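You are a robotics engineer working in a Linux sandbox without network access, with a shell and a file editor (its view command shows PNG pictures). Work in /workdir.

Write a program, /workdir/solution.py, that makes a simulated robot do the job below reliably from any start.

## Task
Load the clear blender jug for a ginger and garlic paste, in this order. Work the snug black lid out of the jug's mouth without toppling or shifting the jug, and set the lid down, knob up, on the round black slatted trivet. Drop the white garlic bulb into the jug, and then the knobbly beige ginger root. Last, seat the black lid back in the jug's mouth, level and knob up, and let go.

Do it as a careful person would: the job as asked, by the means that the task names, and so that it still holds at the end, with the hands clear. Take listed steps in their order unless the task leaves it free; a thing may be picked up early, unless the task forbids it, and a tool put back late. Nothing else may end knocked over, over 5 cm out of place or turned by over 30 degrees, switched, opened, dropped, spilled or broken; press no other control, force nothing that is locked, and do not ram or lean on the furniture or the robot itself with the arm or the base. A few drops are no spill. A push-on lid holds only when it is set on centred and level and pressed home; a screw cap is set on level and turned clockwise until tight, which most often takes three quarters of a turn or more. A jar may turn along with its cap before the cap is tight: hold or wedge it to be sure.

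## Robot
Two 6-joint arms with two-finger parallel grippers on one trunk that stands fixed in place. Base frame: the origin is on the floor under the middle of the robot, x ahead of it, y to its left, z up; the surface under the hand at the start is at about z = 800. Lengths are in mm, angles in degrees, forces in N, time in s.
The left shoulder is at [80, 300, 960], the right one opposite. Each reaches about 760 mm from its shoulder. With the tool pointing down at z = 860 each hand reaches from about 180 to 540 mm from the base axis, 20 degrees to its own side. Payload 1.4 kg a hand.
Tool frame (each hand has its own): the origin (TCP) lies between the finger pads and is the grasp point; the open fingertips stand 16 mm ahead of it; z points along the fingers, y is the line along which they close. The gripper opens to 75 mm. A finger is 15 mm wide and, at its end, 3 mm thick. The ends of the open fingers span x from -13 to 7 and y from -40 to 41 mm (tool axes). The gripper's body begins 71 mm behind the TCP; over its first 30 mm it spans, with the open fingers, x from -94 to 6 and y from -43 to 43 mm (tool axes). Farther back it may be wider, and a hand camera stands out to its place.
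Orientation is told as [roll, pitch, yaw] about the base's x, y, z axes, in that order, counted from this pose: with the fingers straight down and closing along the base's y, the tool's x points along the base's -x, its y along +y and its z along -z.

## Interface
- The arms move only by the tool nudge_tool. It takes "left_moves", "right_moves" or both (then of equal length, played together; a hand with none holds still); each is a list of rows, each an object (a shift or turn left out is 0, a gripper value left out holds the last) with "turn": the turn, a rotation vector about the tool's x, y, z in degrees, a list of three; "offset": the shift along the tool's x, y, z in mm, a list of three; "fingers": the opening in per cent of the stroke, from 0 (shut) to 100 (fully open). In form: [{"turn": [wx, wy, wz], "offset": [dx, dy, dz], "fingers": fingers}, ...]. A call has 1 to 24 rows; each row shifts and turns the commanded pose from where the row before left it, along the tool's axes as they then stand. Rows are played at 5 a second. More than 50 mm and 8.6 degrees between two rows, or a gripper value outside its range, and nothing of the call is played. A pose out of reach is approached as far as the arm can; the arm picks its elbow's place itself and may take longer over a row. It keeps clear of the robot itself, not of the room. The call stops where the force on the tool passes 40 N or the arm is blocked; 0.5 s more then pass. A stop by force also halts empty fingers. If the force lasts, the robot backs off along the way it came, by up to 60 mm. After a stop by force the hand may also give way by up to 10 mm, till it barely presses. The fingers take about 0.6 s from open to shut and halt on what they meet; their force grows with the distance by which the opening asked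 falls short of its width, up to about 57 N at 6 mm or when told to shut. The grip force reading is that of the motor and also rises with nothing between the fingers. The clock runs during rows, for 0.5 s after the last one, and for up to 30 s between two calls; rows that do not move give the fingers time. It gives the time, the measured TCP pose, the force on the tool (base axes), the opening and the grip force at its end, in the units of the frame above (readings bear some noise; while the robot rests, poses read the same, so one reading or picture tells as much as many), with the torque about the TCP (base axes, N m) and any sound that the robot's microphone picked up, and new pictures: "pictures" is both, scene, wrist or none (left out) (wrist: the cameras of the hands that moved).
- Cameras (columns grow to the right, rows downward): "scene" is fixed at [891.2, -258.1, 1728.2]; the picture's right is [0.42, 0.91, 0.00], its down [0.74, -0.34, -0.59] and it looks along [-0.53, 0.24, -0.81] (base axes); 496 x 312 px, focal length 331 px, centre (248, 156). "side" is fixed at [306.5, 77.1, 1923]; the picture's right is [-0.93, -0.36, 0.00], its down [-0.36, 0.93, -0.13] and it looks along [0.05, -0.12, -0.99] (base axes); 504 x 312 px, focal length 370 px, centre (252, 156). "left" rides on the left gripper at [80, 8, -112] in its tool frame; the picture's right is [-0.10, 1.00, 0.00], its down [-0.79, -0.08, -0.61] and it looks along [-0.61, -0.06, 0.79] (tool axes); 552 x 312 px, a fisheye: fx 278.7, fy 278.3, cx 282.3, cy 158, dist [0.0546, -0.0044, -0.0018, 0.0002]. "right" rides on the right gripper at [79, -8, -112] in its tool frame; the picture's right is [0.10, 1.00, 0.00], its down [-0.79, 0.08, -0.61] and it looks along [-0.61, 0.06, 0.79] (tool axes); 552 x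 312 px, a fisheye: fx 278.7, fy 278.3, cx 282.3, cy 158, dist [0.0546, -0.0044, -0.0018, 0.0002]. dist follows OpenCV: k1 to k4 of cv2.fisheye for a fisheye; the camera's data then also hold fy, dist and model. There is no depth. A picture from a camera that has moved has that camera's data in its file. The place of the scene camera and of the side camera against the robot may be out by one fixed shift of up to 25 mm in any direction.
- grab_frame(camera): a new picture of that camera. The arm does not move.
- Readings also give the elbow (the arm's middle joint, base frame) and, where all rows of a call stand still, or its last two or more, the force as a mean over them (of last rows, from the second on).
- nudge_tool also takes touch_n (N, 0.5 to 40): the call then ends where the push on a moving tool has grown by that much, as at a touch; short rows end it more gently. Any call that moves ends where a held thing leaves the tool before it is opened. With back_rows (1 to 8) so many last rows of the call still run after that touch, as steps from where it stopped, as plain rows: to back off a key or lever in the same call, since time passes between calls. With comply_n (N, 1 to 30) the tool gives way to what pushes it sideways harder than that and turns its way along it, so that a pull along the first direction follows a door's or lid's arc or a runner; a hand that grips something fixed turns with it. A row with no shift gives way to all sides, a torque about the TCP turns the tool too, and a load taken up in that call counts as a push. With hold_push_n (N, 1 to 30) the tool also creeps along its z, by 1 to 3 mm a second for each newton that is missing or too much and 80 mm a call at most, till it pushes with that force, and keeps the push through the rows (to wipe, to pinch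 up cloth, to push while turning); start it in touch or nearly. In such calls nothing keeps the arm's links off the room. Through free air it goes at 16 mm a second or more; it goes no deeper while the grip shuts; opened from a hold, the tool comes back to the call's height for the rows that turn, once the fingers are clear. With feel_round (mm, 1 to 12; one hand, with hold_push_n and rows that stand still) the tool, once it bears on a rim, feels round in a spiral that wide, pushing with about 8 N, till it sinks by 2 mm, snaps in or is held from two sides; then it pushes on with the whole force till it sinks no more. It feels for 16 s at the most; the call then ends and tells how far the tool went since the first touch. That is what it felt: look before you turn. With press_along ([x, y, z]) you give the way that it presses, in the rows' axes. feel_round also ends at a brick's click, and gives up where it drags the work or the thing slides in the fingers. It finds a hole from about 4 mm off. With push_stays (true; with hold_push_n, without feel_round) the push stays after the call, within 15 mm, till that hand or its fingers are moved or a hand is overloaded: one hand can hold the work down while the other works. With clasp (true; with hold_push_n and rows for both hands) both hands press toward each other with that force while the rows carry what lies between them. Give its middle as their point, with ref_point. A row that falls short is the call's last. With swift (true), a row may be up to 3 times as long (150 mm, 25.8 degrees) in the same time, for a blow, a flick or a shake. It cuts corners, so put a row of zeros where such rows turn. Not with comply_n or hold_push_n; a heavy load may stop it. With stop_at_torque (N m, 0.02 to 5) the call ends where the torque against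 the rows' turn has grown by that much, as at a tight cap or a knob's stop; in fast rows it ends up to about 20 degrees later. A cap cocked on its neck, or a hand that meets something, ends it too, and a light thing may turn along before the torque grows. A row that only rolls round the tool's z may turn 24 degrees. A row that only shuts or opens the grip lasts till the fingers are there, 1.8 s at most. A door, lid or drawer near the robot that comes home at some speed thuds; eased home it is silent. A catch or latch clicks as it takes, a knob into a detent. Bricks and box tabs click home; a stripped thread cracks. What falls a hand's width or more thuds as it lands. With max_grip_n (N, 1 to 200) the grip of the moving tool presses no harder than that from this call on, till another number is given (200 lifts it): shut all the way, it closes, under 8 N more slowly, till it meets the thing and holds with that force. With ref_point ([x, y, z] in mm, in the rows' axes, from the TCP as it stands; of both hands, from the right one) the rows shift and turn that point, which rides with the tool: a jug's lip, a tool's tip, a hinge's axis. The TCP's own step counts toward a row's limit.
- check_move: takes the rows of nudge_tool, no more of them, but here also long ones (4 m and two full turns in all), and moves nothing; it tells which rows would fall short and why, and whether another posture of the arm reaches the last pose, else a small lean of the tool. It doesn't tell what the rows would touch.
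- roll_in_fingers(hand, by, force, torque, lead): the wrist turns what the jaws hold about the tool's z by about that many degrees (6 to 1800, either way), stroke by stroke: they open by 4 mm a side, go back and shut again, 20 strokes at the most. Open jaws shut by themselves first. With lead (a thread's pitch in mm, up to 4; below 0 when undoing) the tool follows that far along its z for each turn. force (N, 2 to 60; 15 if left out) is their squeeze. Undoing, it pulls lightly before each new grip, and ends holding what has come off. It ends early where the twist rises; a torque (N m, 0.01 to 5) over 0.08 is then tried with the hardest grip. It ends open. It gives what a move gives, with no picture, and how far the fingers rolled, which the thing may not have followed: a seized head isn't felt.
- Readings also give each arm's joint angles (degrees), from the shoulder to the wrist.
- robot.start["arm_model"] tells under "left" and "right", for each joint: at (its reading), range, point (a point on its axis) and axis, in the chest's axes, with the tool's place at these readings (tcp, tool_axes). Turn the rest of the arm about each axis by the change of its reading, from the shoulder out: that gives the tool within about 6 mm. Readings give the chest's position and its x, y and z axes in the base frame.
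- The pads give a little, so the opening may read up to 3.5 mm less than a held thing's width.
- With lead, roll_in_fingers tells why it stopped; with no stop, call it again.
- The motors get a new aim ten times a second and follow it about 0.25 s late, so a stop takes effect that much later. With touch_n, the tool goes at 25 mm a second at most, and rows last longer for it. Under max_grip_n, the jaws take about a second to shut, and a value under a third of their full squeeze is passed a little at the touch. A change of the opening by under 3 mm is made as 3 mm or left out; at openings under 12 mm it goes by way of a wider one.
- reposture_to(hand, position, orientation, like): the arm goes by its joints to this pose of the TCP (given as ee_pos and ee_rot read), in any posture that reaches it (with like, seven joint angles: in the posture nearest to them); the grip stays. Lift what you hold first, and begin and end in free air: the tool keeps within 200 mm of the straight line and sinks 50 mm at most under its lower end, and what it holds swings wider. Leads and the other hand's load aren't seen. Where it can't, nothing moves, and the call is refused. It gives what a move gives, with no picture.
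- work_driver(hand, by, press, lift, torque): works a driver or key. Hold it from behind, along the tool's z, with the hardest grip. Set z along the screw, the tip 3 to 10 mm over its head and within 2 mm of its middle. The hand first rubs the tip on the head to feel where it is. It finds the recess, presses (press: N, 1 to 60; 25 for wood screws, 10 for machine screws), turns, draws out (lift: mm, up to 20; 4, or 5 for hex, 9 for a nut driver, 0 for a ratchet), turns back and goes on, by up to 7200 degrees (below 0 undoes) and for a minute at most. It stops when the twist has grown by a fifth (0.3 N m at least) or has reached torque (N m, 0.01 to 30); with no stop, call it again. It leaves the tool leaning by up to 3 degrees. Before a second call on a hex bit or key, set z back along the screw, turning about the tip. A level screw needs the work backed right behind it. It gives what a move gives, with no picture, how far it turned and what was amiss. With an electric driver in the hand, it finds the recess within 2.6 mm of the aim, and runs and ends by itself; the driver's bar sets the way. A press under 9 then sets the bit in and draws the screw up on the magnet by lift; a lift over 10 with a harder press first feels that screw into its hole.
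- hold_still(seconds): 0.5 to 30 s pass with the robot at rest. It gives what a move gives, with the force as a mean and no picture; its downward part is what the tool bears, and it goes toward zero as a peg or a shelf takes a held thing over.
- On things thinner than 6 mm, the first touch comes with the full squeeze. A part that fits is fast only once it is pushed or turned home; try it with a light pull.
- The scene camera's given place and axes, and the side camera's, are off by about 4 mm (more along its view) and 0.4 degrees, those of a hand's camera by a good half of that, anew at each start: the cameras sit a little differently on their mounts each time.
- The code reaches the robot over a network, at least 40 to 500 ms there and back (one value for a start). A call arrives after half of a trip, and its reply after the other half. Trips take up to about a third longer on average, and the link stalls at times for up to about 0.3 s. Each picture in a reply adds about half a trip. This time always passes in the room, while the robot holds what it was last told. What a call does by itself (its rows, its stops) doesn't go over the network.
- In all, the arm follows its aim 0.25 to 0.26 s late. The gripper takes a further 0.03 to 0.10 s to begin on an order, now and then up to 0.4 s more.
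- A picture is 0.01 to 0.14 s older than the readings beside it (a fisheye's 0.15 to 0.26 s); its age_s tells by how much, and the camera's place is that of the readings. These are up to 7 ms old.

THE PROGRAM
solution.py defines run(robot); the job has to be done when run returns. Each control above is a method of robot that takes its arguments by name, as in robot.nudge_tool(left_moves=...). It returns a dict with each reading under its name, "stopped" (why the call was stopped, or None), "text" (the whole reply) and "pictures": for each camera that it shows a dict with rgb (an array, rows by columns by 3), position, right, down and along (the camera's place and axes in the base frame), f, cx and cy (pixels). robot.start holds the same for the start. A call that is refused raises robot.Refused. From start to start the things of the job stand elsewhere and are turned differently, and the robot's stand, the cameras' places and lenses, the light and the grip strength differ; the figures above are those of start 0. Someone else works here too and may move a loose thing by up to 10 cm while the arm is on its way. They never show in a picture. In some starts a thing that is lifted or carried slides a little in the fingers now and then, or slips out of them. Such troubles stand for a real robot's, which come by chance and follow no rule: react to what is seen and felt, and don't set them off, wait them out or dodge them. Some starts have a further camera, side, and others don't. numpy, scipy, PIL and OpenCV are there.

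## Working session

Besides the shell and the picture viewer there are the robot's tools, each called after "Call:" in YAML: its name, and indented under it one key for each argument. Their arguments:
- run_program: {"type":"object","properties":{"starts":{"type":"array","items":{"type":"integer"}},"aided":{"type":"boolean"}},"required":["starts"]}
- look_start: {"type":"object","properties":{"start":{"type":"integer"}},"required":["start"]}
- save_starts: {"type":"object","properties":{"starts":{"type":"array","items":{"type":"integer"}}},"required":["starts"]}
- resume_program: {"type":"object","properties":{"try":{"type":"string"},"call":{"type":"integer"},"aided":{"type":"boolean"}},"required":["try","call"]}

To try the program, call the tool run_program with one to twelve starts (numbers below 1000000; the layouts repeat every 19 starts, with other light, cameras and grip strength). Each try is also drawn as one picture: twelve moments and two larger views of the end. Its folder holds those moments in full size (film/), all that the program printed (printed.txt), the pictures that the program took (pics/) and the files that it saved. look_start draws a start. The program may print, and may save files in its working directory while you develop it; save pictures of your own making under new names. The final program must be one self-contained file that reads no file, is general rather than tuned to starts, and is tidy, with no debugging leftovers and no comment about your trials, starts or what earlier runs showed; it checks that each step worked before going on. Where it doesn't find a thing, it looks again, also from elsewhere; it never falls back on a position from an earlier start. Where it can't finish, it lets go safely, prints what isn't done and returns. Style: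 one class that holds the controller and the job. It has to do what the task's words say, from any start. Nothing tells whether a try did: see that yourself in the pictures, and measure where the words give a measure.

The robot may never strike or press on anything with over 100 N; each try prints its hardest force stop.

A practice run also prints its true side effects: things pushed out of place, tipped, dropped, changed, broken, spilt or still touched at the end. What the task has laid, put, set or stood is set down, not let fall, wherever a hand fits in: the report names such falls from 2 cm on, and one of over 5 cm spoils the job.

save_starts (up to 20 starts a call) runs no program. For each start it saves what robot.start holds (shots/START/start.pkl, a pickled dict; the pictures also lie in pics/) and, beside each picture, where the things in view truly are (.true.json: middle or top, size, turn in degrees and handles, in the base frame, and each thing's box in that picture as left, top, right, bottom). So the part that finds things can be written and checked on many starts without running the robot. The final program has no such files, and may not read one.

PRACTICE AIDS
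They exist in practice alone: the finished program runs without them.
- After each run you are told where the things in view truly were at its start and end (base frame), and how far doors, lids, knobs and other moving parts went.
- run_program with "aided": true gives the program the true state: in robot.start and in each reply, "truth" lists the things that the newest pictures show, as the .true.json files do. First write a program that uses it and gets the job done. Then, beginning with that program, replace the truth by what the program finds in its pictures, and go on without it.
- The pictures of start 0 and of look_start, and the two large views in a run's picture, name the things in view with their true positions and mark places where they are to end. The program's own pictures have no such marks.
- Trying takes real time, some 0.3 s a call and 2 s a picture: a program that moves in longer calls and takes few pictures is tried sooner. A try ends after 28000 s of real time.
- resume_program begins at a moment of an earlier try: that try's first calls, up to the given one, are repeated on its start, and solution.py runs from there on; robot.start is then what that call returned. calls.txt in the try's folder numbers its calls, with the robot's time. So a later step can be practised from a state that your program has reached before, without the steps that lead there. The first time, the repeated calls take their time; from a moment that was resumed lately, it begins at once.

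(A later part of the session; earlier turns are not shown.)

Call:
run_program:
  starts: [1007,1008,1009,1010,1011,1012,1013,1014,1015,1016]

```text
start 1007: the program ran to its end; ended at 252 s after 139 calls; force stops 0; side effects: none; picture: runs/021_start1007/film.png
truly, at the start (base frame, mm): blender lid middle [494.0, -55.0, 1012.0], turned 166.0 degrees; trivet middle [441.0, 241.0, 809.0], turned 95.0 degrees; garlic bulb middle [457.0, -279.0, 821.0], turned -48.0 degrees; blender jug middle [470.0, -49.0, 903.0], turned 166.0 degrees; ginger root middle [565.0, -227.0, 815.0], turned -26.0 degrees; seed husk middle [504.0, 634.0, 808.0], turned 10.0 degrees; right burner knob middle [757.0, -344.0, 868.0], turned to 0.0 degrees (shut 0.0, open 180.0); sponge middle [660.0, -550.0, 816.0]; husk bowl middle [500.0, 650.0, 818.0], turned -90.0 degrees; seed husk middle [482.0, 656.0, 808.0], turned 80.0 degrees; seed husk middle [512.0, 664.0, 808.0], turned -70.0 degrees; jackfruit seed middle [700.0, 573.0, 812.0], turned 0.0 degrees; jackfruit seed bowl middle [710.0, 595.0, 825.0], turned -90.0 degrees; chilli middle [830.0, 350.0, 816.0], turned -20.0 degrees
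truly, at the end (base frame, mm): blender lid middle [494.0, -54.0, 1012.0], turned 162.0 degrees; trivet middle [441.0, 241.0, 809.0], turned 95.0 degrees; garlic bulb middle [527.0, -41.0, 847.0], turned -41.0 degrees; blender jug middle [470.0, -49.0, 903.0], turned 166.0 degrees; ginger root middle [491.0, -68.0, 851.0], turned -18.0 degrees; husk bowl middle [500.0, 650.0, 818.0], turned -90.0 degrees
truly, parts that move: right burner knob turns from 0 (shut) to 180 (open) degrees: 0 at the start, 0 to 0 on the way, 0 at the end; left burner knob turns from 0 (shut) to 180 (open) degrees: 0 at the start, 0 to 0 on the way, 0 at the end
The jug is loaded and closed.

start 1008: the program ran to its end; ended at 213 s after 137 calls; force stops 0; side effects: none; picture: runs/021_start1008/film.png
truly, at the start (base frame, mm): blender lid middle [506.0, 60.0, 1012.0], turned -147.0 degrees; trivet middle [549.0, 295.0, 809.0], turned 4.0 degrees; garlic bulb middle [469.0, -153.0, 821.0], turned 99.0 degrees; blender jug middle [485.0, 46.0, 903.0], turned -147.0 degrees; ginger root middle [584.0, -237.0, 815.0], turned -138.0 degrees; sponge middle [660.0, -450.0, 816.0]; right burner knob middle [757.0, -244.0, 868.0], turned to 0.0 degrees (shut 0.0, open 180.0); left burner knob middle [757.0, 100.0, 868.0], turned to 0.0 degrees (shut 0.0, open 180.0)
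truly, at the end (base frame, mm): blender lid middle [510.0, 59.0, 1012.0], turned -147.0 degrees; trivet middle [549.0, 295.0, 809.0], turned 4.0 degrees; garlic bulb middle [518.0, 85.0, 849.0], turned 93.0 degrees; blender jug middle [485.0, 46.0, 903.0], turned -147.0 degrees; ginger root middle [516.0, 45.0, 850.0], turned -173.0 degrees
truly, parts that move: right burner knob turns from 0 (shut) to 180 (open) degrees: 0 at the start, 0 to 0 on the way, 0 at the end; left burner knob turns from 0 (shut) to 180 (open) degrees: 0 at the start, 0 to 0 on the way, 0 at the end
The jug is loaded and closed.

start 1009: the program ran to its end; ended at 235 s after 147 calls; force stops 0; side effects: none; picture: runs/021_start1009/film.png
truly, at the start (base frame, mm): blender lid middle [530.0, 0.0, 1012.0], turned -90.0 degrees; trivet middle [476.0, 234.0, 809.0], turned -139.0 degrees; garlic bulb middle [483.0, -188.0, 821.0], turned -51.0 degrees; blender jug middle [530.0, -25.0, 903.0], turned -90.0 degrees; ginger root middle [494.0, -299.0, 815.0], turned 19.0 degrees; sponge middle [610.0, -500.0, 816.0]; right burner knob middle [707.0, -294.0, 868.0], turned to 0.0 degrees (shut 0.0, open 180.0); left burner knob middle [707.0, 50.0, 868.0], turned to 0.0 degrees (shut 0.0, open 180.0); chilli middle [780.0, 400.0, 816.0], turned -20.0 degrees; husk bowl middle [450.0, 700.0, 818.0], turned -90.0 degrees; seed husk middle [432.0, 706.0, 808.0], turned 80.0 degrees; jackfruit seed middle [650.0, 623.0, 812.0], turned 0.0 degrees; seed husk middle [462.0, 714.0, 808.0], turned -70.0 degrees; chilli middle [795.0, 435.0, 816.0], turned -14.0 degrees; jackfruit seed middle [674.0, 627.0, 813.0], turned 125.0 degrees; jackfruit seed bowl middle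 [660.0, 645.0, 825.0], turned -90.0 degrees
truly, at the end (base frame, mm): blender lid middle [533.0, -2.0, 1012.0], turned -89.0 degrees; trivet middle [476.0, 234.0, 809.0], turned -140.0 degrees; garlic bulb middle [546.0, 24.0, 848.0], turned -2.0 degrees; blender jug middle [530.0, -25.0, 903.0], turned -90.0 degrees; ginger root middle [531.0, -12.0, 850.0], turned 0.0 degrees; sponge middle [610.0, -500.0, 816.0]; husk bowl middle [450.0, 700.0, 818.0], turned -90.0 degrees
truly, parts that move: right burner knob turns from 0 (shut) to 180 (open) degrees: 0 at the start, 0 to 0 on the way, 0 at the end; left burner knob turns from 0 (shut) to 180 (open) degrees: 0 at the start, 0 to 0 on the way, 0 at the end
The jug is loaded and closed.

start 1010: the program ran to its end; ended at 216 s after 142 calls; force stops 0; side effects: none; picture: runs/021_start1010/film.png
truly, at the start (base frame, mm): blender lid middle [530.0, 0.0, 1012.0], turned -90.0 degrees; trivet middle [456.0, 255.0, 809.0], turned -27.0 degrees; garlic bulb middle [375.0, -36.0, 821.0], turned 73.0 degrees; blender jug middle [530.0, -25.0, 903.0], turned -90.0 degrees; ginger root middle [485.0, -327.0, 815.0], turned 37.0 degrees; sponge middle [610.0, -500.0, 816.0]; right burner knob middle [707.0, -294.0, 868.0], turned to 0.0 degrees (shut 0.0, open 180.0); left burner knob middle [707.0, 50.0, 868.0], turned to 0.0 degrees (shut 0.0, open 180.0); chilli middle [780.0, 400.0, 816.0], turned -20.0 degrees; husk bowl middle [450.0, 700.0, 818.0], turned -90.0 degrees; seed husk middle [462.0, 714.0, 808.0], turned -70.0 degrees; chilli middle [795.0, 435.0, 816.0], turned -14.0 degrees; jackfruit seed bowl middle [660.0, 645.0, 825.0], turned -90.0 degrees; small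 steel bowl middle [771.0, -66.0, 933.0], turned -90.0 degrees
truly, at the end (base frame, mm): blender lid middle [532.0, -2.0, 1012.0], turned -90.0 degrees; trivet middle [456.0, 255.0, 809.0], turned -27.0 degrees; garlic bulb middle [542.0, 25.0, 848.0], turned 103.0 degrees; blender jug middle [530.0, -25.0, 903.0], turned -90.0 degrees; ginger root middle [536.0, -11.0, 850.0], turned 23.0 degrees; sponge middle [610.0, -500.0, 816.0]; husk bowl middle [450.0, 700.0, 818.0], turned -90.0 degrees
truly, parts that move: right burner knob turns from 0 (shut) to 180 (open) degrees: 0 at the start, 0 to 0 on the way, 0 at the end; left burner knob turns from 0 (shut) to 180 (open) degrees: 0 at the start, 0 to 0 on the way, 0 at the end; right vessel cupboard door turns from 0 (shut) to 108 (open) degrees: 0 at the start, 0 to 0 on the way, 0 at the end
The jug is loaded and closed.

start 1011: the program ran to its end; ended at 239 s after 138 calls; force stops 0; side effects: none; picture: runs/021_start1011/film.png
truly, at the start (base frame, mm): blender lid middle [559.0, 62.0, 1012.0], turned -115.0 degrees; trivet middle [593.0, 303.0, 809.0], turned -144.0 degrees; garlic bulb middle [422.0, -206.0, 821.0], turned 5.0 degrees; blender jug middle [549.0, 39.0, 903.0], turned -115.0 degrees; ginger root middle [593.0, -254.0, 815.0], turned 31.0 degrees; sponge middle [710.0, -450.0, 816.0]; right burner knob middle [807.0, -244.0, 868.0], turned to 0.0 degrees (shut 0.0, open 180.0)
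truly, at the end (base frame, mm): blender lid middle [561.0, 62.0, 1012.0], turned -114.0 degrees; trivet middle [593.0, 303.0, 809.0], turned -144.0 degrees; garlic bulb middle [558.0, 92.0, 848.0], turned 18.0 degrees; blender jug middle [549.0, 39.0, 903.0], turned -115.0 degrees; ginger root middle [569.0, 35.0, 860.0], turned 24.0 degrees
truly, parts that move: right burner knob turns from 0 (shut) to 180 (open) degrees: 0 at the start, 0 to 0 on the way, 0 at the end; left burner knob turns from 0 (shut) to 180 (open) degrees: 0 at the start, 0 to 0 on the way, 0 at the end
The jug is loaded and closed.

start 1012: the program ran to its end; ended at 230 s after 140 calls; force stops 0; side effects: none; picture: runs/021_start1012/film.png
truly, at the start (base frame, mm): blender lid middle [566.0, -36.0, 1012.0], turned -101.0 degrees; trivet middle [630.0, 291.0, 809.0], turned 10.0 degrees; garlic bulb middle [454.0, -318.0, 821.0], turned 30.0 degrees; blender jug middle [561.0, -61.0, 903.0], turned -101.0 degrees; ginger root middle [593.0, -330.0, 815.0], turned -57.0 degrees; seed husk middle [554.0, 634.0, 808.0], turned 10.0 degrees; husk bowl middle [550.0, 650.0, 818.0], turned -90.0 degrees; seed husk middle [532.0, 656.0, 808.0], turned 80.0 degrees; seed husk middle [562.0, 664.0, 808.0], turned -70.0 degrees; sponge middle [710.0, -550.0, 816.0]; right burner knob middle [807.0, -344.0, 868.0], turned to 0.0 degrees (shut 0.0, open 180.0)
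truly, at the end (base frame, mm): blender lid middle [566.0, -35.0, 1012.0], turned -101.0 degrees; trivet middle [630.0, 291.0, 809.0], turned 10.0 degrees; garlic bulb middle [585.0, -58.0, 848.0], turned 61.0 degrees; blender jug middle [561.0, -61.0, 903.0], turned -101.0 degrees; ginger root middle [570.0, -26.0, 848.0], turned -1.0 degrees
truly, parts that move: right burner knob turns from 0 (shut) to 180 (open) degrees: 0 at the start, 0 to 0 on the way, 0 at the end; left burner knob turns from 0 (shut) to 180 (open) degrees: 0 at the start, 0 to 0 on the way, 0 at the end
The jug is loaded and closed.

start 1013: the program ran to its end; ended at 205 s after 133 calls; force stops 0; side effects: none; picture: runs/021_start1013/film.png
truly, at the start (base frame, mm): blender lid middle [428.0, 113.0, 1012.0], turned -120.0 degrees; trivet middle [516.0, 348.0, 809.0], turned 1.0 degrees; garlic bulb middle [415.0, -93.0, 821.0], turned 134.0 degrees; blender jug middle [415.0, 91.0, 903.0], turned -120.0 degrees; ginger root middle [390.0, -210.0, 815.0], turned -112.0 degrees; sponge middle [610.0, -450.0, 816.0]; right burner knob middle [707.0, -244.0, 868.0], turned to 0.0 degrees (shut 0.0, open 180.0); left burner knob middle [707.0, 100.0, 868.0], turned to 0.0 degrees (shut 0.0, open 180.0); chilli middle [780.0, 450.0, 816.0], turned -20.0 degrees; potato middle [761.0, -553.0, 825.0], turned -55.0 degrees; wooden spatula middle [774.0, 89.0, 995.0], turned 39.0 degrees; chilli middle [795.0, 485.0, 816.0], turned -14.0 degrees; green plastic basin middle [785.0, -525.0, 856.0], turned -90.0 degrees
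truly, at the end (base frame, mm): blender lid middle [427.0, 112.0, 1012.0], turned -121.0 degrees; trivet middle [516.0, 348.0, 809.0], turned 1.0 degrees; garlic bulb middle [435.0, 139.0, 849.0], turned 113.0 degrees; blender jug middle [415.0, 91.0, 903.0], turned -120.0 degrees; ginger root middle [407.0, 118.0, 854.0], turned -91.0 degrees; sponge middle [610.0, -450.0, 816.0]
truly, parts that move: right burner knob turns from 0 (shut) to 180 (open) degrees: 0 at the start, 0 to 0 on the way, 0 at the end; left burner knob turns from 0 (shut) to 180 (open) degrees: 0 at the start, 0 to 0 on the way, 0 at the end
The jug is loaded and closed.

start 1014: the program ran to its end; ended at 234 s after 140 calls; force stops 0; side effects: none; picture: runs/021_start1014/film.png
truly, at the start (base frame, mm): blender lid middle [580.0, -50.0, 1012.0], turned -90.0 degrees; trivet middle [437.0, 141.0, 809.0], turned -6.0 degrees; garlic bulb middle [459.0, -89.0, 821.0], turned -121.0 degrees; blender jug middle [580.0, -75.0, 903.0], turned -90.0 degrees; ginger root middle [536.0, -290.0, 815.0], turned 91.0 degrees; seed husk middle [504.0, 634.0, 808.0], turned 10.0 degrees; right burner knob middle [757.0, -344.0, 868.0], turned to 0.0 degrees (shut 0.0, open 180.0); husk bowl middle [500.0, 650.0, 818.0], turned -90.0 degrees; sponge middle [660.0, -550.0, 816.0]; seed husk middle [482.0, 656.0, 808.0], turned 80.0 degrees; seed husk middle [512.0, 664.0, 808.0], turned -70.0 degrees; jackfruit seed middle [700.0, 573.0, 812.0], turned 0.0 degrees; jackfruit seed bowl middle [710.0, 595.0, 825.0], turned -90.0 degrees; chilli middle [830.0, 350.0, 816.0], turned -20.0 degrees
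truly, at the end (base frame, mm): blender lid middle [583.0, -48.0, 1012.0], turned -90.0 degrees; trivet middle [437.0, 141.0, 809.0], turned -6.0 degrees; garlic bulb middle [600.0, -31.0, 849.0], turned -130.0 degrees; blender jug middle [580.0, -75.0, 903.0], turned -90.0 degrees; ginger root middle [566.0, -41.0, 851.0], turned 42.0 degrees; husk bowl middle [500.0, 650.0, 818.0], turned -90.0 degrees
truly, parts that move: right burner knob turns from 0 (shut) to 180 (open) degrees: 0 at the start, 0 to 0 on the way, 0 at the end; left burner knob turns from 0 (shut) to 180 (open) degrees: 0 at the start, 0 to 0 on the way, 0 at the end; right vessel cupboard door turns from 0 (shut) to 108 (open) degrees: 0 at the start, 0 to 0 on the way, 0 at the end
The jug is loaded and closed.

start 1015: the program ran to its end; ended at 282 s after 148 calls; force stops 0; side effects: none; picture: runs/021_start1015/film.png
truly, at the start (base frame, mm): blender lid middle [449.0, 89.0, 1012.0], turned 149.0 degrees; trivet middle [455.0, 377.0, 809.0], turned 159.0 degrees; garlic bulb middle [465.0, -68.0, 821.0], turned -48.0 degrees; blender jug middle [428.0, 102.0, 903.0], turned 149.0 degrees; ginger root middle [530.0, -225.0, 815.0], turned -90.0 degrees; sponge middle [610.0, -450.0, 816.0]; right burner knob middle [707.0, -244.0, 868.0], turned to 0.0 degrees (shut 0.0, open 180.0); left burner knob middle [707.0, 100.0, 868.0], turned to 0.0 degrees (shut 0.0, open 180.0); chilli middle [780.0, 450.0, 816.0], turned -20.0 degrees; chilli middle [795.0, 485.0, 816.0], turned -14.0 degrees; potato middle [761.0, -553.0, 825.0], turned -55.0 degrees
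truly, at the end (base frame, mm): blender lid middle [448.0, 89.0, 1012.0], turned 149.0 degrees; trivet middle [455.0, 377.0, 809.0], turned 159.0 degrees; garlic bulb middle [486.0, 89.0, 846.0], turned -26.0 degrees; blender jug middle [428.0, 102.0, 903.0], turned 149.0 degrees; ginger root middle [446.0, 72.0, 852.0], turned -21.0 degrees; sponge middle [610.0, -450.0, 816.0]
truly, parts that move: right burner knob turns from 0 (shut) to 180 (open) degrees: 0 at the start, 0 to 0 on the way, 0 at the end; left burner knob turns from 0 (shut) to 180 (open) degrees: 0 at the start, 0 to 0 on the way, 0 at the end
The jug is loaded and closed.

start 1016: the program ran to its end; ended at 264 s after 150 calls; force stops 0; side effects: none; picture: runs/021_start1016/film.png
truly, at the start (base frame, mm): blender lid middle [526.0, 52.0, 1012.0], turned -164.0 degrees; trivet middle [507.0, 340.0, 809.0], turned -168.0 degrees; garlic bulb middle [536.0, -117.0, 821.0], turned -104.0 degrees; blender jug middle [502.0, 45.0, 903.0], turned -164.0 degrees; ginger root middle [633.0, -205.0, 815.0], turned 47.0 degrees; sponge middle [710.0, -450.0, 816.0]; right burner knob middle [807.0, -244.0, 868.0], turned to 0.0 degrees (shut 0.0, open 180.0)
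truly, at the end (base frame, mm): blender lid middle [528.0, 51.0, 1012.0], turned -163.0 degrees; trivet middle [507.0, 340.0, 809.0], turned -168.0 degrees; garlic bulb middle [547.0, 71.0, 848.0], turned -104.0 degrees; blender jug middle [502.0, 45.0, 903.0], turned -164.0 degrees; ginger root middle [507.0, 52.0, 849.0], turned 79.0 degrees
truly, parts that move: right burner knob turns from 0 (shut) to 180 (open) degrees: 0 at the start, 0 to 0 on the way, 0 at the end; left burner knob turns from 0 (shut) to 180 (open) degrees: 0 at the start, 0 to 0 on the way, 0 at the end; right vessel cupboard door turns from 0 (shut) to 108 (open) degrees: 0 at the start, 0 to 0 on the way, 0 at the end
The jug is loaded and closed.
```

View /workdir/runs/021_start1008/film.png

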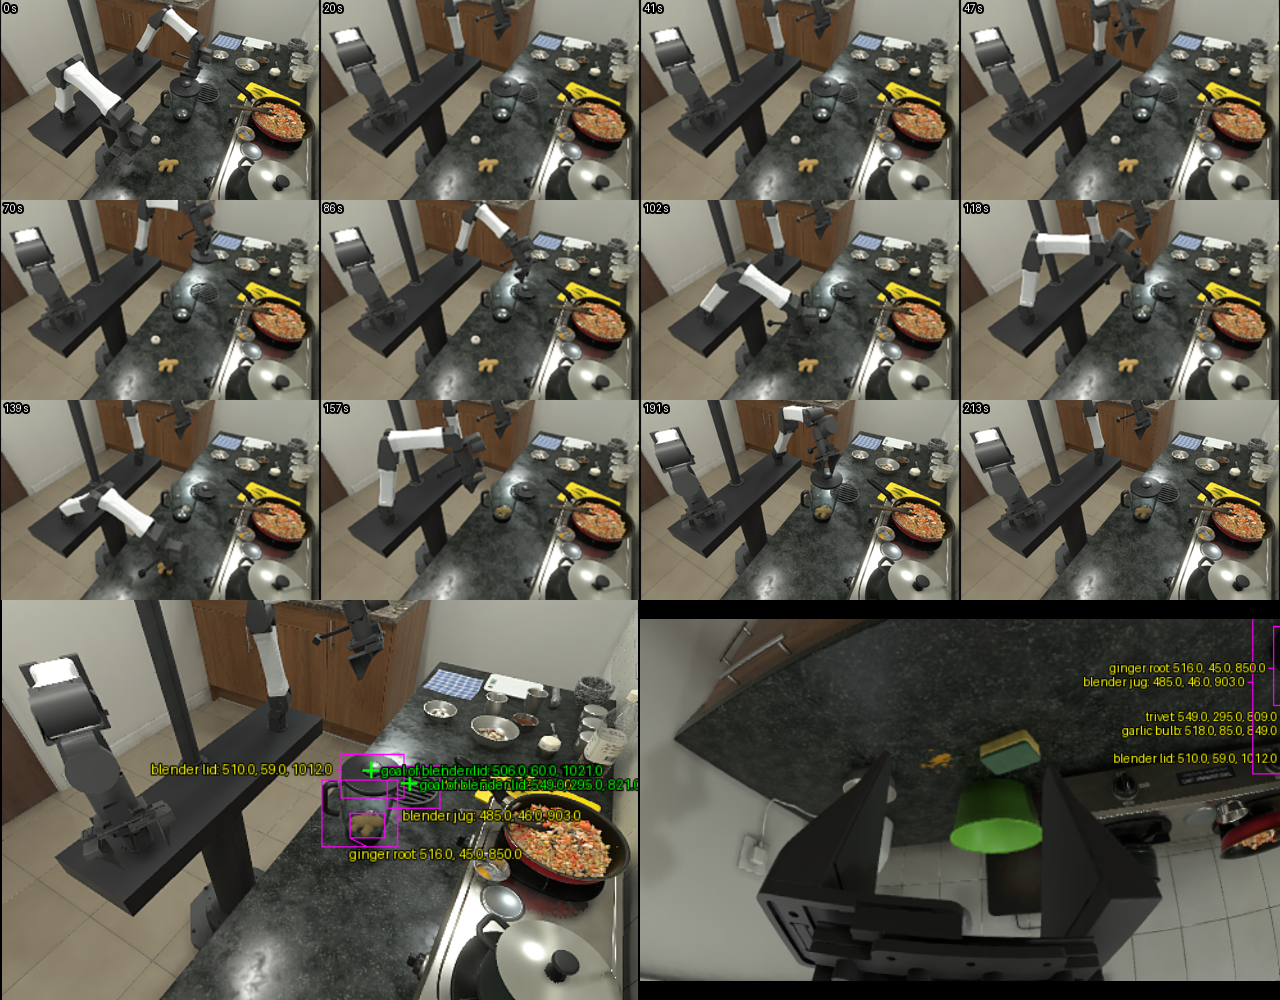

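```bash
cd /workdir/runs; ls 021_start1015 021_start1015/film; head -5 021_start1015/calls.txt | cut -c1-200; grep -c . 021_start1015/calls.txt; for d in 021_*; do echo "$d repostures $(grep -c reposture $d/calls.txt) stops $(grep -ci 'stop\|left the tool' $d/calls.txt)"; done
```

```text
021_start1015:
calls.txt
film
film.png
pics
printed.txt
solution.py

021_start1015/film:
00_0s.png
01_24s.png
02_36s.png
03_49s.png
04_75s.png
05_87s.png
06_109s.png
07_135s.png
08_160s.png
09_201s.png
10_239s.png
11_282s.png
1 1.7 s nudge_tool
2 3.6 s nudge_tool
3 4.6 s nudge_tool
4 5.7 s reposture_to
5 9.4 s nudge_tool
148
021_start1007 repostures 2 stops 0
021_start1008 repostures 2 stops 0
021_start1009 repostures 2 stops 0
021_start1010 repostures 2 stops 0
021_start1011 repostures 2 stops 0
021_start1012 repostures 2 stops 0
021_start1013 repostures 2 stops 0
021_start1014 repostures 2 stops 0
021_start1015 repostures 2 stops 0
021_start1016 repostures 2 stops 0
```

```bash
cd /workdir/dev; cat > c1.py <<'E'
import glob,re,sys,numpy as np
np.set_printoptions(precision=1,suppress=True,linewidth=200,sign=' ')
rows=[]
for f in sorted(sum([glob.glob(f'/workdir/runs/{p}*/log.txt') for p in sys.argv[1:]],[])):
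    L=open(f).read().split('\n')
    idx=[i for i,l in enumerate(L) if "stays_put ['jug']" in l]
    if not idx: continue
    L=L[idx[-1]:]
    def off(l):
        m=re.search(r'lid:\[(.*?)\]/\S+ jug:\[(.*?)\]',l);a,b=(np.array(x.split(),float) for x in m.groups())
        h=np.arctan2(b[1]-300,b[0]-80);R=np.array([[np.cos(h),np.sin(h)],[-np.sin(h),np.cos(h)]]);return R@(a-b)[:2]
    try: r=np.r_[off([l for l in L if 'push 1.5' in l][-1]),off([l for l in L if 'push 5' in l][-1]),off([l for l in L if 'lower_lid' in l][-1]),off([l for l in L if 'move_lid' in l][-1])]
    except IndexError: continue
    held=[l for l in L if '  held' in l][0].split('held')[1].split('ax')[0]
    rows.append(r);print(f.split('/')[-2].ljust(14),r[:2],r[2:4],r[6:],held)
rows=np.array(rows);print(rows.mean(0),rows.std(0));print('press-touch',(rows[:,2:4]-rows[:,:2]).mean(0),(rows[:,2:4]-rows[:,:2]).std(0),'end-press',(rows[:,6:]-rows[:,2:4]).mean(0),(rows[:,6:]-rows[:,2:4]).std(0))
E
python c1.py 017 018 019 020
```

```text
017_start0     [ 1.3  1.1] [ 1.3  1.1] [ 2.1  1.8]  [16.4  0.3 26.3] 
017_start1     [ 1.2 -0. ] [ 1.2 -0. ] [ 1.2 -0. ]  [15.   0.5 27.1] 
017_start16    [ 3.1  0.3] [ 1.8  0.8] [ 3.1  0.3]  [18.8  0.5 22.5] 
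017_start17    [-1.4  2. ] [-1.4  2. ] [-1.4  2. ]  [16.5 -0.5 27. ] 
017_start4     [ 0.2  0.4] [ 0.2  0.4] [ 0.7  1.8]  [15.4  0.1 26.6] 
017_start6     [-0.6  0. ] [-0.1 -0.9] [ 0.8 -0.4]  [16.6  0.7 26.9] 
017_start7     [ 1.1  2. ] [ 0.2  1.4] [ 0.2  1.4]  [18.8 -0.2 21.4] 
017_start8     [-1.3  1.5] [-1.3  1.5] [-1.3  1.5]  [14.8  0.2 26.8] 
018_start114   [ 0.5  0.5] [-0.9  0.6] [-0.2 -0.2]  [13.8  0.5 28.9] 
018_start116   [ 1.7  1.1] [ 1.7  1.1] [ 3.1  0.8]  [18.9  0.  23.5] 
018_start117   [-0.6  0.8] [-0.6  0.8] [ 0.8  0.6]  [15.4  0.3 25.8] 
018_start119   [ 0.4 -0.3] [-1.8 -0.6] [ 0.4 -0.3]  [21.   0.2 20.2] 
018_start123   [ 0.9 -1.7] [ 0.9 -1.7] [ 0.9 -1.7]  [12.1  0.5 29.9] 
018_start124   [-0.8  1. ] [-0.8  1. ] [-0.8  1. ]  [14.5  1.  27.6] 
018_start125   [ 2.6  1.3] [ 0.4  1.1] [ 0.4  1.1]  [17.2  0.7 24.7] 
018_start126   [-0.8 -0.6] [ 0.  0.] [-0.8 -0.6]  [14.8  0.4 26.8] 
018_start127   [-2.7  0.7] [-2.2 -0.2] [-1.4  0.3]  [17.9  0.7 25.1] 
018_start128   [-1.8  1.3] [-2.7  0.8] [-1.   1.8]  [19.1  0.5 22.8] 
018_start129   [ 0.5  0.4] [ 1.2 -0.3] [ 1.2 -0.3]  [15.4  1.  25.7] 
018_start132   [-2.4  1.4] [-3.8  1.5] [-3.8  1.5]  [18. -2. 28.] 
019_start134   [ 1.2 -0. ] [-0.2  0.3] [ 1.2 -0. ]  [15.4  0.8 27.9] 
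019_start136   [ 1.7  1.1] [ 0.3  1.4] [ 1.7  1.1]  [17.1  1.  24.9] 
019_start137   [ 0.2  0.4] [-1.1  0.9] [-1.1  0.9]  [16.1  0.2 26.6] 
019_start139   [ 0.7  1.9] [ 0.7  1.9] [ 1.6  2.3]  [15.6  0.5 26.3] 
019_start140   [ 1.1  2. ] [-1.1  1.6] [-0.3  2.2]  [18.2 -0.1 23.6] 
019_start141   [-1.2 -0.8] [-1.2 -0.8] [-1.2 -0.8]  [14.4  0.4 27.7] 
019_start147   [-1.   1.8] [ 0.4  1.4] [ 0.4  1.4]  [19.2  0.6 21.7] 
019_start149   [ 1.8  0.8] [-0.4  0.9] [-0.4  0.9]  [18.7  0.3 22.4] 
019_start150   [ 1.4  0.4] [-0.1  0.5] [ 2.8  1.8]  [18.   0.2 23.7] 
019_start151   [-4.6  0.9] [-4.6  0.9] [-3.2  0.8]  [17.3 -1.4 28.5] 
020_start190   [ 0.6  1.9] [-0.   2.6] [ 1.3  1.1]  [15.3  0.9 26.2] 
020_start191   [ 1.7 -0.9] [-1.9 -0.6] [-1.1 -0.1]  [14.6  0.7 27.8] 
020_start194   [-1.1  0.9] [-1.1  0.9] [-1.1  0.9]  [17.4 -0.1 25.2] 
020_start195   [ 2.3  2.2] [-1.3  2.2] [-1.3  2.2]  [18.6  0.6 23. ] 
020_start199   [ 0.3  1.4] [ 0.8  0.6] [ 3.9  1.2]  [12.7  0.3 28.5] 
020_start206   [ 0.5  1.3] [-0.8  1.8] [ 0.1  2.2]  [18.8 -0.1 22.8] 
020_start207   [ 2.  -0.3] [ 2.  -0.3] [ 1.4  0.4]  [17.5 -0.4 27.1] 
020_start208   [ 3.4  2.2] [ 0.4  1.1] [ 2.   2.4]  [15.7  1.  26.4] 
[ 0.3  0.8 -0.4  0.7  0.3  0.9  0.3  0.9] [ 1.7  0.9  1.4  0.9  1.6  1.   1.6  1. ]
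press-touch [-0.7 -0.1] [ 1.2  0.4] end-press [ 0.7  0.1] [ 0.9  0.6]
```

Call:
run_program:
  starts: [1017,1018,1019,1020,1021,1022,1023,1024,1025,1026]

```text
start 1017: the program ran to its end; ended at 219 s after 135 calls; force stops 0; side effects: none; picture: runs/022_start1017/film.png
truly, at the start (base frame, mm): blender lid middle [465.0, 18.0, 1012.0], turned 76.0 degrees; trivet middle [465.0, 319.0, 809.0], turned 100.0 degrees; garlic bulb middle [452.0, -206.0, 821.0], turned 177.0 degrees; blender jug middle [471.0, 42.0, 903.0], turned 76.0 degrees; ginger root middle [562.0, -202.0, 815.0], turned -134.0 degrees; sponge middle [660.0, -450.0, 816.0]; right burner knob middle [757.0, -244.0, 868.0], turned to 0.0 degrees (shut 0.0, open 180.0); left burner knob middle [757.0, 100.0, 868.0], turned to 0.0 degrees (shut 0.0, open 180.0)
truly, at the end (base frame, mm): blender lid middle [466.0, 18.0, 1012.0], turned 72.0 degrees; trivet middle [465.0, 319.0, 809.0], turned 100.0 degrees; garlic bulb middle [486.0, 38.0, 848.0], turned -154.0 degrees; blender jug middle [471.0, 42.0, 903.0], turned 76.0 degrees; ginger root middle [456.0, 18.0, 856.0], turned -137.0 degrees
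truly, parts that move: right burner knob turns from 0 (shut) to 180 (open) degrees: 0 at the start, 0 to 0 on the way, 0 at the end; left burner knob turns from 0 (shut) to 180 (open) degrees: 0 at the start, 0 to 0 on the way, 0 at the end
The jug is loaded and closed.

start 1018: the program ran to its end; ended at 269 s after 176 calls; force stops 0; side effects: none; picture: runs/022_start1018/film.png
truly, at the start (base frame, mm): blender lid middle [555.0, -4.0, 1012.0], turned 152.0 degrees; trivet middle [500.0, 245.0, 809.0], turned 68.0 degrees; garlic bulb middle [452.0, -186.0, 821.0], turned 77.0 degrees; blender jug middle [533.0, 8.0, 903.0], turned 152.0 degrees; ginger root middle [585.0, -247.0, 815.0], turned -171.0 degrees; sponge middle [710.0, -500.0, 816.0]; right burner knob middle [807.0, -294.0, 868.0], turned to 0.0 degrees (shut 0.0, open 180.0); seed husk middle [554.0, 684.0, 808.0], turned 10.0 degrees; husk bowl middle [550.0, 700.0, 818.0], turned -90.0 degrees; seed husk middle [532.0, 706.0, 808.0], turned 80.0 degrees
truly, at the end (base frame, mm): blender lid middle [556.0, -5.0, 1012.0], turned 153.0 degrees; trivet middle [500.0, 245.0, 809.0], turned 68.0 degrees; garlic bulb middle [560.0, 28.0, 850.0], turned 51.0 degrees; blender jug middle [533.0, 8.0, 903.0], turned 152.0 degrees; ginger root middle [540.0, -10.0, 852.0], turned -63.0 degrees
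truly, parts that move: right burner knob turns from 0 (shut) to 180 (open) degrees: 0 at the start, 0 to 0 on the way, 0 at the end; left burner knob turns from 0 (shut) to 180 (open) degrees: 0 at the start, 0 to 0 on the way, 0 at the end; right vessel cupboard door turns from 0 (shut) to 108 (open) degrees: 0 at the start, 0 to 0 on the way, 0 at the end
The jug is loaded and closed.

start 1019: the program ran to its end; ended at 264 s after 139 calls; force stops 0; side effects: none; picture: runs/022_start1019/film.png
truly, at the start (base frame, mm): blender lid middle [530.0, 0.0, 1012.0], turned -90.0 degrees; trivet middle [508.0, 352.0, 809.0], turned 129.0 degrees; garlic bulb middle [397.0, -132.0, 821.0], turned -2.0 degrees; blender jug middle [530.0, -25.0, 903.0], turned -90.0 degrees; ginger root middle [533.0, -295.0, 815.0], turned 51.0 degrees; sponge middle [610.0, -500.0, 816.0]; right burner knob middle [707.0, -294.0, 868.0], turned to 0.0 degrees (shut 0.0, open 180.0); jackfruit seed middle [628.0, 615.0, 811.0], turned -47.0 degrees; left burner knob middle [707.0, 50.0, 868.0], turned to 0.0 degrees (shut 0.0, open 180.0); chilli middle [780.0, 400.0, 816.0], turned -20.0 degrees; husk bowl middle [450.0, 700.0, 818.0], turned -90.0 degrees; jackfruit seed middle [663.0, 608.0, 810.0], turned -7.0 degrees; seed husk middle [432.0, 706.0, 808.0], turned 80.0 degrees; jackfruit seed middle [650.0, 623.0, 812.0], turned 0.0 degrees; seed husk middle [462.0, 714.0, 808.0], turned -70.0 degrees; jackfruit seed middle [638.0, 645.0, 811.0], turned -76.0 degrees
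truly, at the end (base frame, mm): blender lid middle [531.0, 1.0, 1012.0], turned -89.0 degrees; trivet middle [508.0, 352.0, 809.0], turned 129.0 degrees; garlic bulb middle [558.0, -16.0, 847.0], turned 34.0 degrees; blender jug middle [530.0, -25.0, 903.0], turned -90.0 degrees; ginger root middle [529.0, 20.0, 850.0], turned -5.0 degrees; sponge middle [610.0, -500.0, 816.0]; husk bowl middle [450.0, 700.0, 818.0], turned -90.0 degrees
truly, parts that move: right burner knob turns from 0 (shut) to 180 (open) degrees: 0 at the start, 0 to 0 on the way, 0 at the end; left burner knob turns from 0 (shut) to 180 (open) degrees: 0 at the start, 0 to 0 on the way, 0 at the end; right vessel cupboard door turns from 0 (shut) to 108 (open) degrees: 0 at the start, 0 to 0 on the way, 0 at the end
The jug is loaded and closed.

start 1020: the program ran to its end; ended at 216 s after 139 calls; force stops 0; side effects: none; picture: runs/022_start1020/film.png
truly, at the start (base frame, mm): blender lid middle [580.0, 0.0, 1012.0], turned -90.0 degrees; trivet middle [499.0, 335.0, 809.0], turned 55.0 degrees; garlic bulb middle [391.0, -276.0, 821.0], turned 133.0 degrees; blender jug middle [580.0, -25.0, 903.0], turned -90.0 degrees; ginger root middle [577.0, -227.0, 815.0], turned -60.0 degrees; sponge middle [660.0, -500.0, 816.0]; right burner knob middle [757.0, -294.0, 868.0], turned to 0.0 degrees (shut 0.0, open 180.0); husk bowl middle [500.0, 700.0, 818.0], turned -90.0 degrees; seed husk middle [482.0, 706.0, 808.0], turned 80.0 degrees; jackfruit seed middle [678.0, 615.0, 811.0], turned -47.0 degrees; seed husk middle [512.0, 714.0, 808.0], turned -70.0 degrees; left burner knob middle [757.0, 50.0, 868.0], turned to 0.0 degrees (shut 0.0, open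 180.0); jackfruit seed middle [700.0, 623.0, 812.0], turned 0.0 degrees; jackfruit seed middle [713.0, 608.0, 810.0], turned -7.0 degrees
truly, at the end (base frame, mm): blender lid middle [579.0, 0.0, 1012.0], turned -90.0 degrees; trivet middle [499.0, 335.0, 809.0], turned 55.0 degrees; garlic bulb middle [596.0, 22.0, 849.0], turned -173.0 degrees; blender jug middle [580.0, -25.0, 903.0], turned -90.0 degrees; ginger root middle [581.0, -11.0, 850.0], turned 4.0 degrees
truly, parts that move: right burner knob turns from 0 (shut) to 180 (open) degrees: 0 at the start, 0 to 0 on the way, 0 at the end; left burner knob turns from 0 (shut) to 180 (open) degrees: 0 at the start, 0 to 0 on the way, 0 at the end
The jug is loaded and closed.

start 1021: the program ran to its end; ended at 233 s after 140 calls; force stops 0; side effects: none; picture: runs/022_start1021/film.png
truly, at the start (base frame, mm): blender lid middle [630.0, 0.0, 1012.0], turned -90.0 degrees; trivet middle [546.0, 217.0, 809.0], turned -163.0 degrees; garlic bulb middle [487.0, -217.0, 821.0], turned 124.0 degrees; blender jug middle [630.0, -25.0, 903.0], turned -90.0 degrees; ginger root middle [579.0, -302.0, 815.0], turned 104.0 degrees; sponge middle [710.0, -500.0, 816.0]; right burner knob middle [807.0, -294.0, 868.0], turned to 0.0 degrees (shut 0.0, open 180.0); husk bowl middle [550.0, 700.0, 818.0], turned -90.0 degrees
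truly, at the end (base frame, mm): blender lid middle [630.0, 1.0, 1012.0], turned -90.0 degrees; trivet middle [546.0, 217.0, 809.0], turned -163.0 degrees; garlic bulb middle [655.0, 11.0, 849.0], turned 163.0 degrees; blender jug middle [630.0, -25.0, 903.0], turned -90.0 degrees; ginger root middle [617.0, 11.0, 853.0], turned -121.0 degrees
truly, parts that move: right burner knob turns from 0 (shut) to 180 (open) degrees: 0 at the start, 0 to 0 on the way, 0 at the end; left burner knob turns from 0 (shut) to 180 (open) degrees: 0 at the start, 0 to 0 on the way, 0 at the end
The jug is loaded and closed.

start 1022: the program ran to its end; ended at 216 s after 139 calls; force stops 0; side effects: none; picture: runs/022_start1022/film.png
truly, at the start (base frame, mm): blender lid middle [454.0, -12.0, 1012.0], turned 166.0 degrees; trivet middle [581.0, 241.0, 809.0], turned -97.0 degrees; garlic bulb middle [452.0, -288.0, 821.0], turned -106.0 degrees; blender jug middle [430.0, -6.0, 903.0], turned 166.0 degrees; ginger root middle [573.0, -284.0, 815.0], turned 80.0 degrees; sponge middle [660.0, -500.0, 816.0]; right burner knob middle [757.0, -294.0, 868.0], turned to 0.0 degrees (shut 0.0, open 180.0); husk bowl middle [500.0, 700.0, 818.0], turned -90.0 degrees; seed husk middle [482.0, 706.0, 808.0], turned 80.0 degrees; jackfruit seed middle [678.0, 615.0, 811.0], turned -47.0 degrees; seed husk middle [512.0, 714.0, 808.0], turned -70.0 degrees; left burner knob middle [757.0, 50.0, 868.0], turned to 0.0 degrees (shut 0.0, open 180.0); jackfruit seed middle [700.0, 623.0, 812.0], turned 0.0 degrees; jackfruit seed middle [713.0, 608.0, 810.0], turned -7.0 degrees
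truly, at the end (base frame, mm): blender lid middle [456.0, -12.0, 1012.0], turned 166.0 degrees; trivet middle [581.0, 241.0, 809.0], turned -97.0 degrees; garlic bulb middle [486.0, 4.0, 847.0], turned -72.0 degrees; blender jug middle [430.0, -6.0, 903.0], turned 166.0 degrees; ginger root middle [432.0, -5.0, 847.0], turned 103.0 degrees
truly, parts that move: right burner knob turns from 0 (shut) to 180 (open) degrees: 0 at the start, 0 to 0 on the way, 0 at the end; left burner knob turns from 0 (shut) to 180 (open) degrees: 0 at the start, 0 to 0 on the way, 0 at the end
The jug is loaded and closed.

start 1023: the program ran to its end; ended at 268 s after 138 calls; force stops 0; side effects: none; picture: runs/022_start1023/film.png
truly, at the start (base frame, mm): blender lid middle [630.0, 50.0, 1012.0], turned -90.0 degrees; trivet middle [539.0, 282.0, 809.0], turned -108.0 degrees; garlic bulb middle [433.0, -234.0, 821.0], turned 99.0 degrees; blender jug middle [630.0, 25.0, 903.0], turned -90.0 degrees; ginger root middle [529.0, -234.0, 815.0], turned 168.0 degrees; sponge middle [710.0, -450.0, 816.0]; right burner knob middle [807.0, -244.0, 868.0], turned to 0.0 degrees (shut 0.0, open 180.0)
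truly, at the end (base frame, mm): blender lid middle [630.0, 51.0, 1012.0], turned -95.0 degrees; trivet middle [539.0, 282.0, 809.0], turned -108.0 degrees; garlic bulb middle [651.0, 67.0, 849.0], turned 126.0 degrees; blender jug middle [630.0, 25.0, 903.0], turned -90.0 degrees; ginger root middle [646.0, 34.0, 856.0], turned -159.0 degrees
truly, parts that move: right burner knob turns from 0 (shut) to 180 (open) degrees: 0 at the start, 0 to 0 on the way, 0 at the end; left burner knob turns from 0 (shut) to 180 (open) degrees: 0 at the start, 0 to 0 on the way, 0 at the end
The jug is loaded and closed.

start 1024: the program ran to its end; ended at 329 s after 166 calls; force stops 0; side effects: none; picture: runs/022_start1024/film.png
truly, at the start (base frame, mm): blender lid middle [502.0, -90.0, 1012.0], turned -80.0 degrees; trivet middle [436.0, 216.0, 809.0], turned -169.0 degrees; garlic bulb middle [381.0, -174.0, 821.0], turned 171.0 degrees; blender jug middle [506.0, -115.0, 903.0], turned -80.0 degrees; ginger root middle [571.0, -380.0, 815.0], turned 113.0 degrees; seed husk middle [504.0, 634.0, 808.0], turned 10.0 degrees; right burner knob middle [757.0, -344.0, 868.0], turned to 0.0 degrees (shut 0.0, open 180.0); sponge middle [660.0, -550.0, 816.0]; husk bowl middle [500.0, 650.0, 818.0], turned -90.0 degrees; seed husk middle [482.0, 656.0, 808.0], turned 80.0 degrees; seed husk middle [512.0, 664.0, 808.0], turned -70.0 degrees; jackfruit seed bowl middle [710.0, 595.0, 825.0], turned -90.0 degrees; chilli middle [830.0, 350.0, 816.0], turned -20.0 degrees
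truly, at the end (base frame, mm): blender lid middle [503.0, -92.0, 1012.0], turned -84.0 degrees; trivet middle [436.0, 216.0, 809.0], turned -169.0 degrees; garlic bulb middle [470.0, -108.0, 850.0], turned 163.0 degrees; blender jug middle [506.0, -115.0, 903.0], turned -80.0 degrees; ginger root middle [511.0, -91.0, 857.0], turned -168.0 degrees; husk bowl middle [500.0, 650.0, 818.0], turned -90.0 degrees
truly, parts that move: right burner knob turns from 0 (shut) to 180 (open) degrees: 0 at the start, 0 to 0 on the way, 0 at the end; left burner knob turns from 0 (shut) to 180 (open) degrees: 0 at the start, 0 to 0 on the way, 0 at the end; right vessel cupboard door turns from 0 (shut) to 108 (open) degrees: 0 at the start, 0 to 0 on the way, 0 at the end
The jug is loaded and closed.

start 1025: the program ran to its end; ended at 317 s after 170 calls; force stops 0; side effects: none; picture: runs/022_start1025/film.png
truly, at the start (base frame, mm): blender lid middle [522.0, -57.0, 1012.0], turned 147.0 degrees; trivet middle [647.0, 339.0, 809.0], turned 24.0 degrees; garlic bulb middle [507.0, -260.0, 821.0], turned 110.0 degrees; blender jug middle [501.0, -44.0, 903.0], turned 147.0 degrees; ginger root middle [647.0, -261.0, 815.0], turned -54.0 degrees; sponge middle [710.0, -500.0, 816.0]; right burner knob middle [807.0, -294.0, 868.0], turned to 0.0 degrees (shut 0.0, open 180.0); seed husk middle [554.0, 684.0, 808.0], turned 10.0 degrees; husk bowl middle [550.0, 700.0, 818.0], turned -90.0 degrees; seed husk middle [532.0, 706.0, 808.0], turned 80.0 degrees
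truly, at the end (base frame, mm): blender lid middle [521.0, -58.0, 1012.0], turned 148.0 degrees; trivet middle [647.0, 339.0, 809.0], turned 24.0 degrees; garlic bulb middle [552.0, -57.0, 848.0], turned 135.0 degrees; blender jug middle [501.0, -44.0, 903.0], turned 147.0 degrees; ginger root middle [490.0, -45.0, 858.0], turned -115.0 degrees
truly, parts that move: right burner knob turns from 0 (shut) to 180 (open) degrees: 0 at the start, 0 to 0 on the way, 0 at the end; left burner knob turns from 0 (shut) to 180 (open) degrees: 0 at the start, 0 to 0 on the way, 0 at the end
The jug is loaded and closed.

start 1026: the program ran to its end; ended at 274 s after 153 calls; force stops 0; side effects: none; picture: runs/022_start1026/film.png
truly, at the start (base frame, mm): blender lid middle [494.0, -55.0, 1012.0], turned 166.0 degrees; trivet middle [441.0, 241.0, 809.0], turned 95.0 degrees; garlic bulb middle [457.0, -279.0, 821.0], turned -48.0 degrees; blender jug middle [470.0, -49.0, 903.0], turned 166.0 degrees; ginger root middle [565.0, -227.0, 815.0], turned -26.0 degrees; seed husk middle [504.0, 634.0, 808.0], turned 10.0 degrees; right burner knob middle [757.0, -344.0, 868.0], turned to 0.0 degrees (shut 0.0, open 180.0); sponge middle [660.0, -550.0, 816.0]; husk bowl middle [500.0, 650.0, 818.0], turned -90.0 degrees; seed husk middle [482.0, 656.0, 808.0], turned 80.0 degrees; seed husk middle [512.0, 664.0, 808.0], turned -70.0 degrees; jackfruit seed bowl middle [710.0, 595.0, 825.0], turned -90.0 degrees; chilli middle [830.0, 350.0, 816.0], turned -20.0 degrees
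truly, at the end (base frame, mm): blender lid middle [496.0, -53.0, 1012.0], turned 166.0 degrees; trivet middle [441.0, 241.0, 809.0], turned 95.0 degrees; garlic bulb middle [528.0, -42.0, 847.0], turned -46.0 degrees; blender jug middle [470.0, -49.0, 903.0], turned 166.0 degrees; ginger root middle [481.0, -38.0, 850.0], turned 32.0 degrees; seed husk middle [504.0, 634.0, 808.0], turned 10.0 degrees; husk bowl middle [500.0, 650.0, 818.0], turned -90.0 degrees
truly, parts that move: right burner knob turns from 0 (shut) to 180 (open) degrees: 0 at the start, 0 to 0 on the way, 0 at the end; left burner knob turns from 0 (shut) to 180 (open) degrees: 0 at the start, 0 to 0 on the way, 0 at the end
The jug is loaded and closed.
```

```bash
cd /workdir/runs; for s in 1017 1018 1019 1020 1021 1022 1023 1024 1025 1026; do d=022_start$s; echo "$s reposture@ $(grep reposture $d/calls.txt | cut -d' ' -f1 | tr '\n' ' ') | $(ls $d/pics/*.png | xargs -n1 basename | sed 's/.png//;s/_left/l/;s/_right/r/;s/_scene/S/;s/_side/D/;s/^0*//' | tail -n +17 | tr '\n' ' ')"; done; cat 022_start1018/pics/$(ls 022_start1018/pics | grep right.json | tail -1)
```

```text
1017 reposture@ 4 8  | 36l 39l 41l 44l 46l 58S 60l 65l 71l 74S 75D 77r 80r 89S 96r 98S 99D 101r 104r 113S 120r 123l 126l 128l 130l 132l 144S 146l 152l 155l 160l 
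1018 reposture@ 4 8  | 37l 40l 42l 45l 47l 63S 65l 70l 76l 79S 80D 82r 85r 94S 101r 103S 104D 106r 108r 111r 119S 127r 131l 133l 135l 138l 140l 150S 152l 160l 162l 167l 170l 172l 174l 176l 178l 188S 190l 197l 199l 205l 
1019 reposture@ 4 8  | 37l 40l 42l 45l 47l 59S 60D 62l 67l 74l 77S 78D 80r 83r 92S 99r 101S 102D 104r 106r 109r 119S 127r 130l 133l 135l 137l 139l 151S 153l 158l 161l 166l 
1020 reposture@ 4 8  | 36l 39l 41l 43l 46l 62S 63D 65l 70l 76l 78S 79D 81r 84r 93S 100r 102S 103D 105r 107r 116S 124r 128l 130l 132l 135l 137l 148S 150l 154l 156l 162l 
1021 reposture@ 4 8  | 37l 40l 42l 45l 47l 60S 62l 68l 74l 77S 78D 80r 83r 92S 100r 103S 104D 106r 109r 119S 126r 129l 132l 134l 136l 138l 150S 152l 160l 162l 167l 
1022 reposture@ 4 8  | 36l 39l 41l 43l 46l 58S 60l 65l 71l 74S 75D 77r 80r 89S 96r 98S 99D 101r 104r 115S 123r 127l 129l 131l 134l 136l 147S 149l 157l 159l 164l 
1023 reposture@ 4 8  | 38l 41l 44l 46l 49l 63S 65l 70l 76l 79S 80D 82r 85r 94S 101r 104S 105D 107r 109r 118S 125r 128l 131l 133l 135l 138l 149S 151l 159l 161l 166l 
1024 reposture@ 4 8  | 47r 50r 52S 53D 54S 55D 57l 60l 63l 65l 68l 87S 88D 90l 95l 101l 103S 104D 106r 108r 121S 128r 131l 134S 135D 137r 139r 150S 156r 160l 162l 164l 167l 169l 179S 180D 182l 189l 192l 197l 
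1025 reposture@ 4 8 101 114  | 37l 40l 43l 45l 48l 63S 65l 70l 76l 79S 80D 82r 85r 94S 101r 103S 104D 106r 108r 126r 129r 141r 144r 152S 159r 163l 165l 168l 170l 172l 186S 188l 193l 195l 201l 
1026 reposture@ 4 8  | 37l 40l 42l 45l 47l 60S 62l 69l 75l 78S 79D 81r 84r 93S 100r 102S 103D 105r 108r 120S 121D 123r 125r 134S 142r 145l 148l 150l 152l 154l 165S 167l 174l 177l 182l 
{"position": [320.8, -158.3, 1109.6], "right": [-0.5908, 0.8062, -0.0305], "down": [0.372, 0.3057, 0.8765], "along": [0.7159, 0.5066, -0.4805], "f": 278.7, "cx": 282.3, "cy": 158.0, "fy": 278.3, "dist": [0.0546, -0.0044, -0.0018, 0.0002], "model": "fisheye", "age_s": 0.234}
```

```bash
cd /workdir/dev; cat > v9.py <<'E'
import sys,cv2,glob,numpy as np
ims=[]
for a in sys.argv[1:]:
    s,ns=a.split(':')
    for n in ns.split(','):
        f=glob.glob(f'/workdir/runs/02*_start{s}/pics/{int(n):03d}_*.png')[0];im=cv2.imread(f);im=(255*(im/255.)**.7).astype('uint8')
        if 'scene' not in f and 'side' not in f: im=im[::-1,::-1].copy()
        im=cv2.resize(im,(470,266));cv2.putText(im,f'{s} {n}',(4,20),0,.7,(0,255,255),2);ims.append(im)
while len(ims)%3: ims.append(ims[0]*0)
cv2.imwrite('/workdir/pics/a.png',np.vstack([np.hstack(ims[i:i+3]) for i in range(0,len(ims),3)]))
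E
python v9.py 1018:106,108,111,152,160,162,167,170,178,190,199,205
```

```text
(no output)
```

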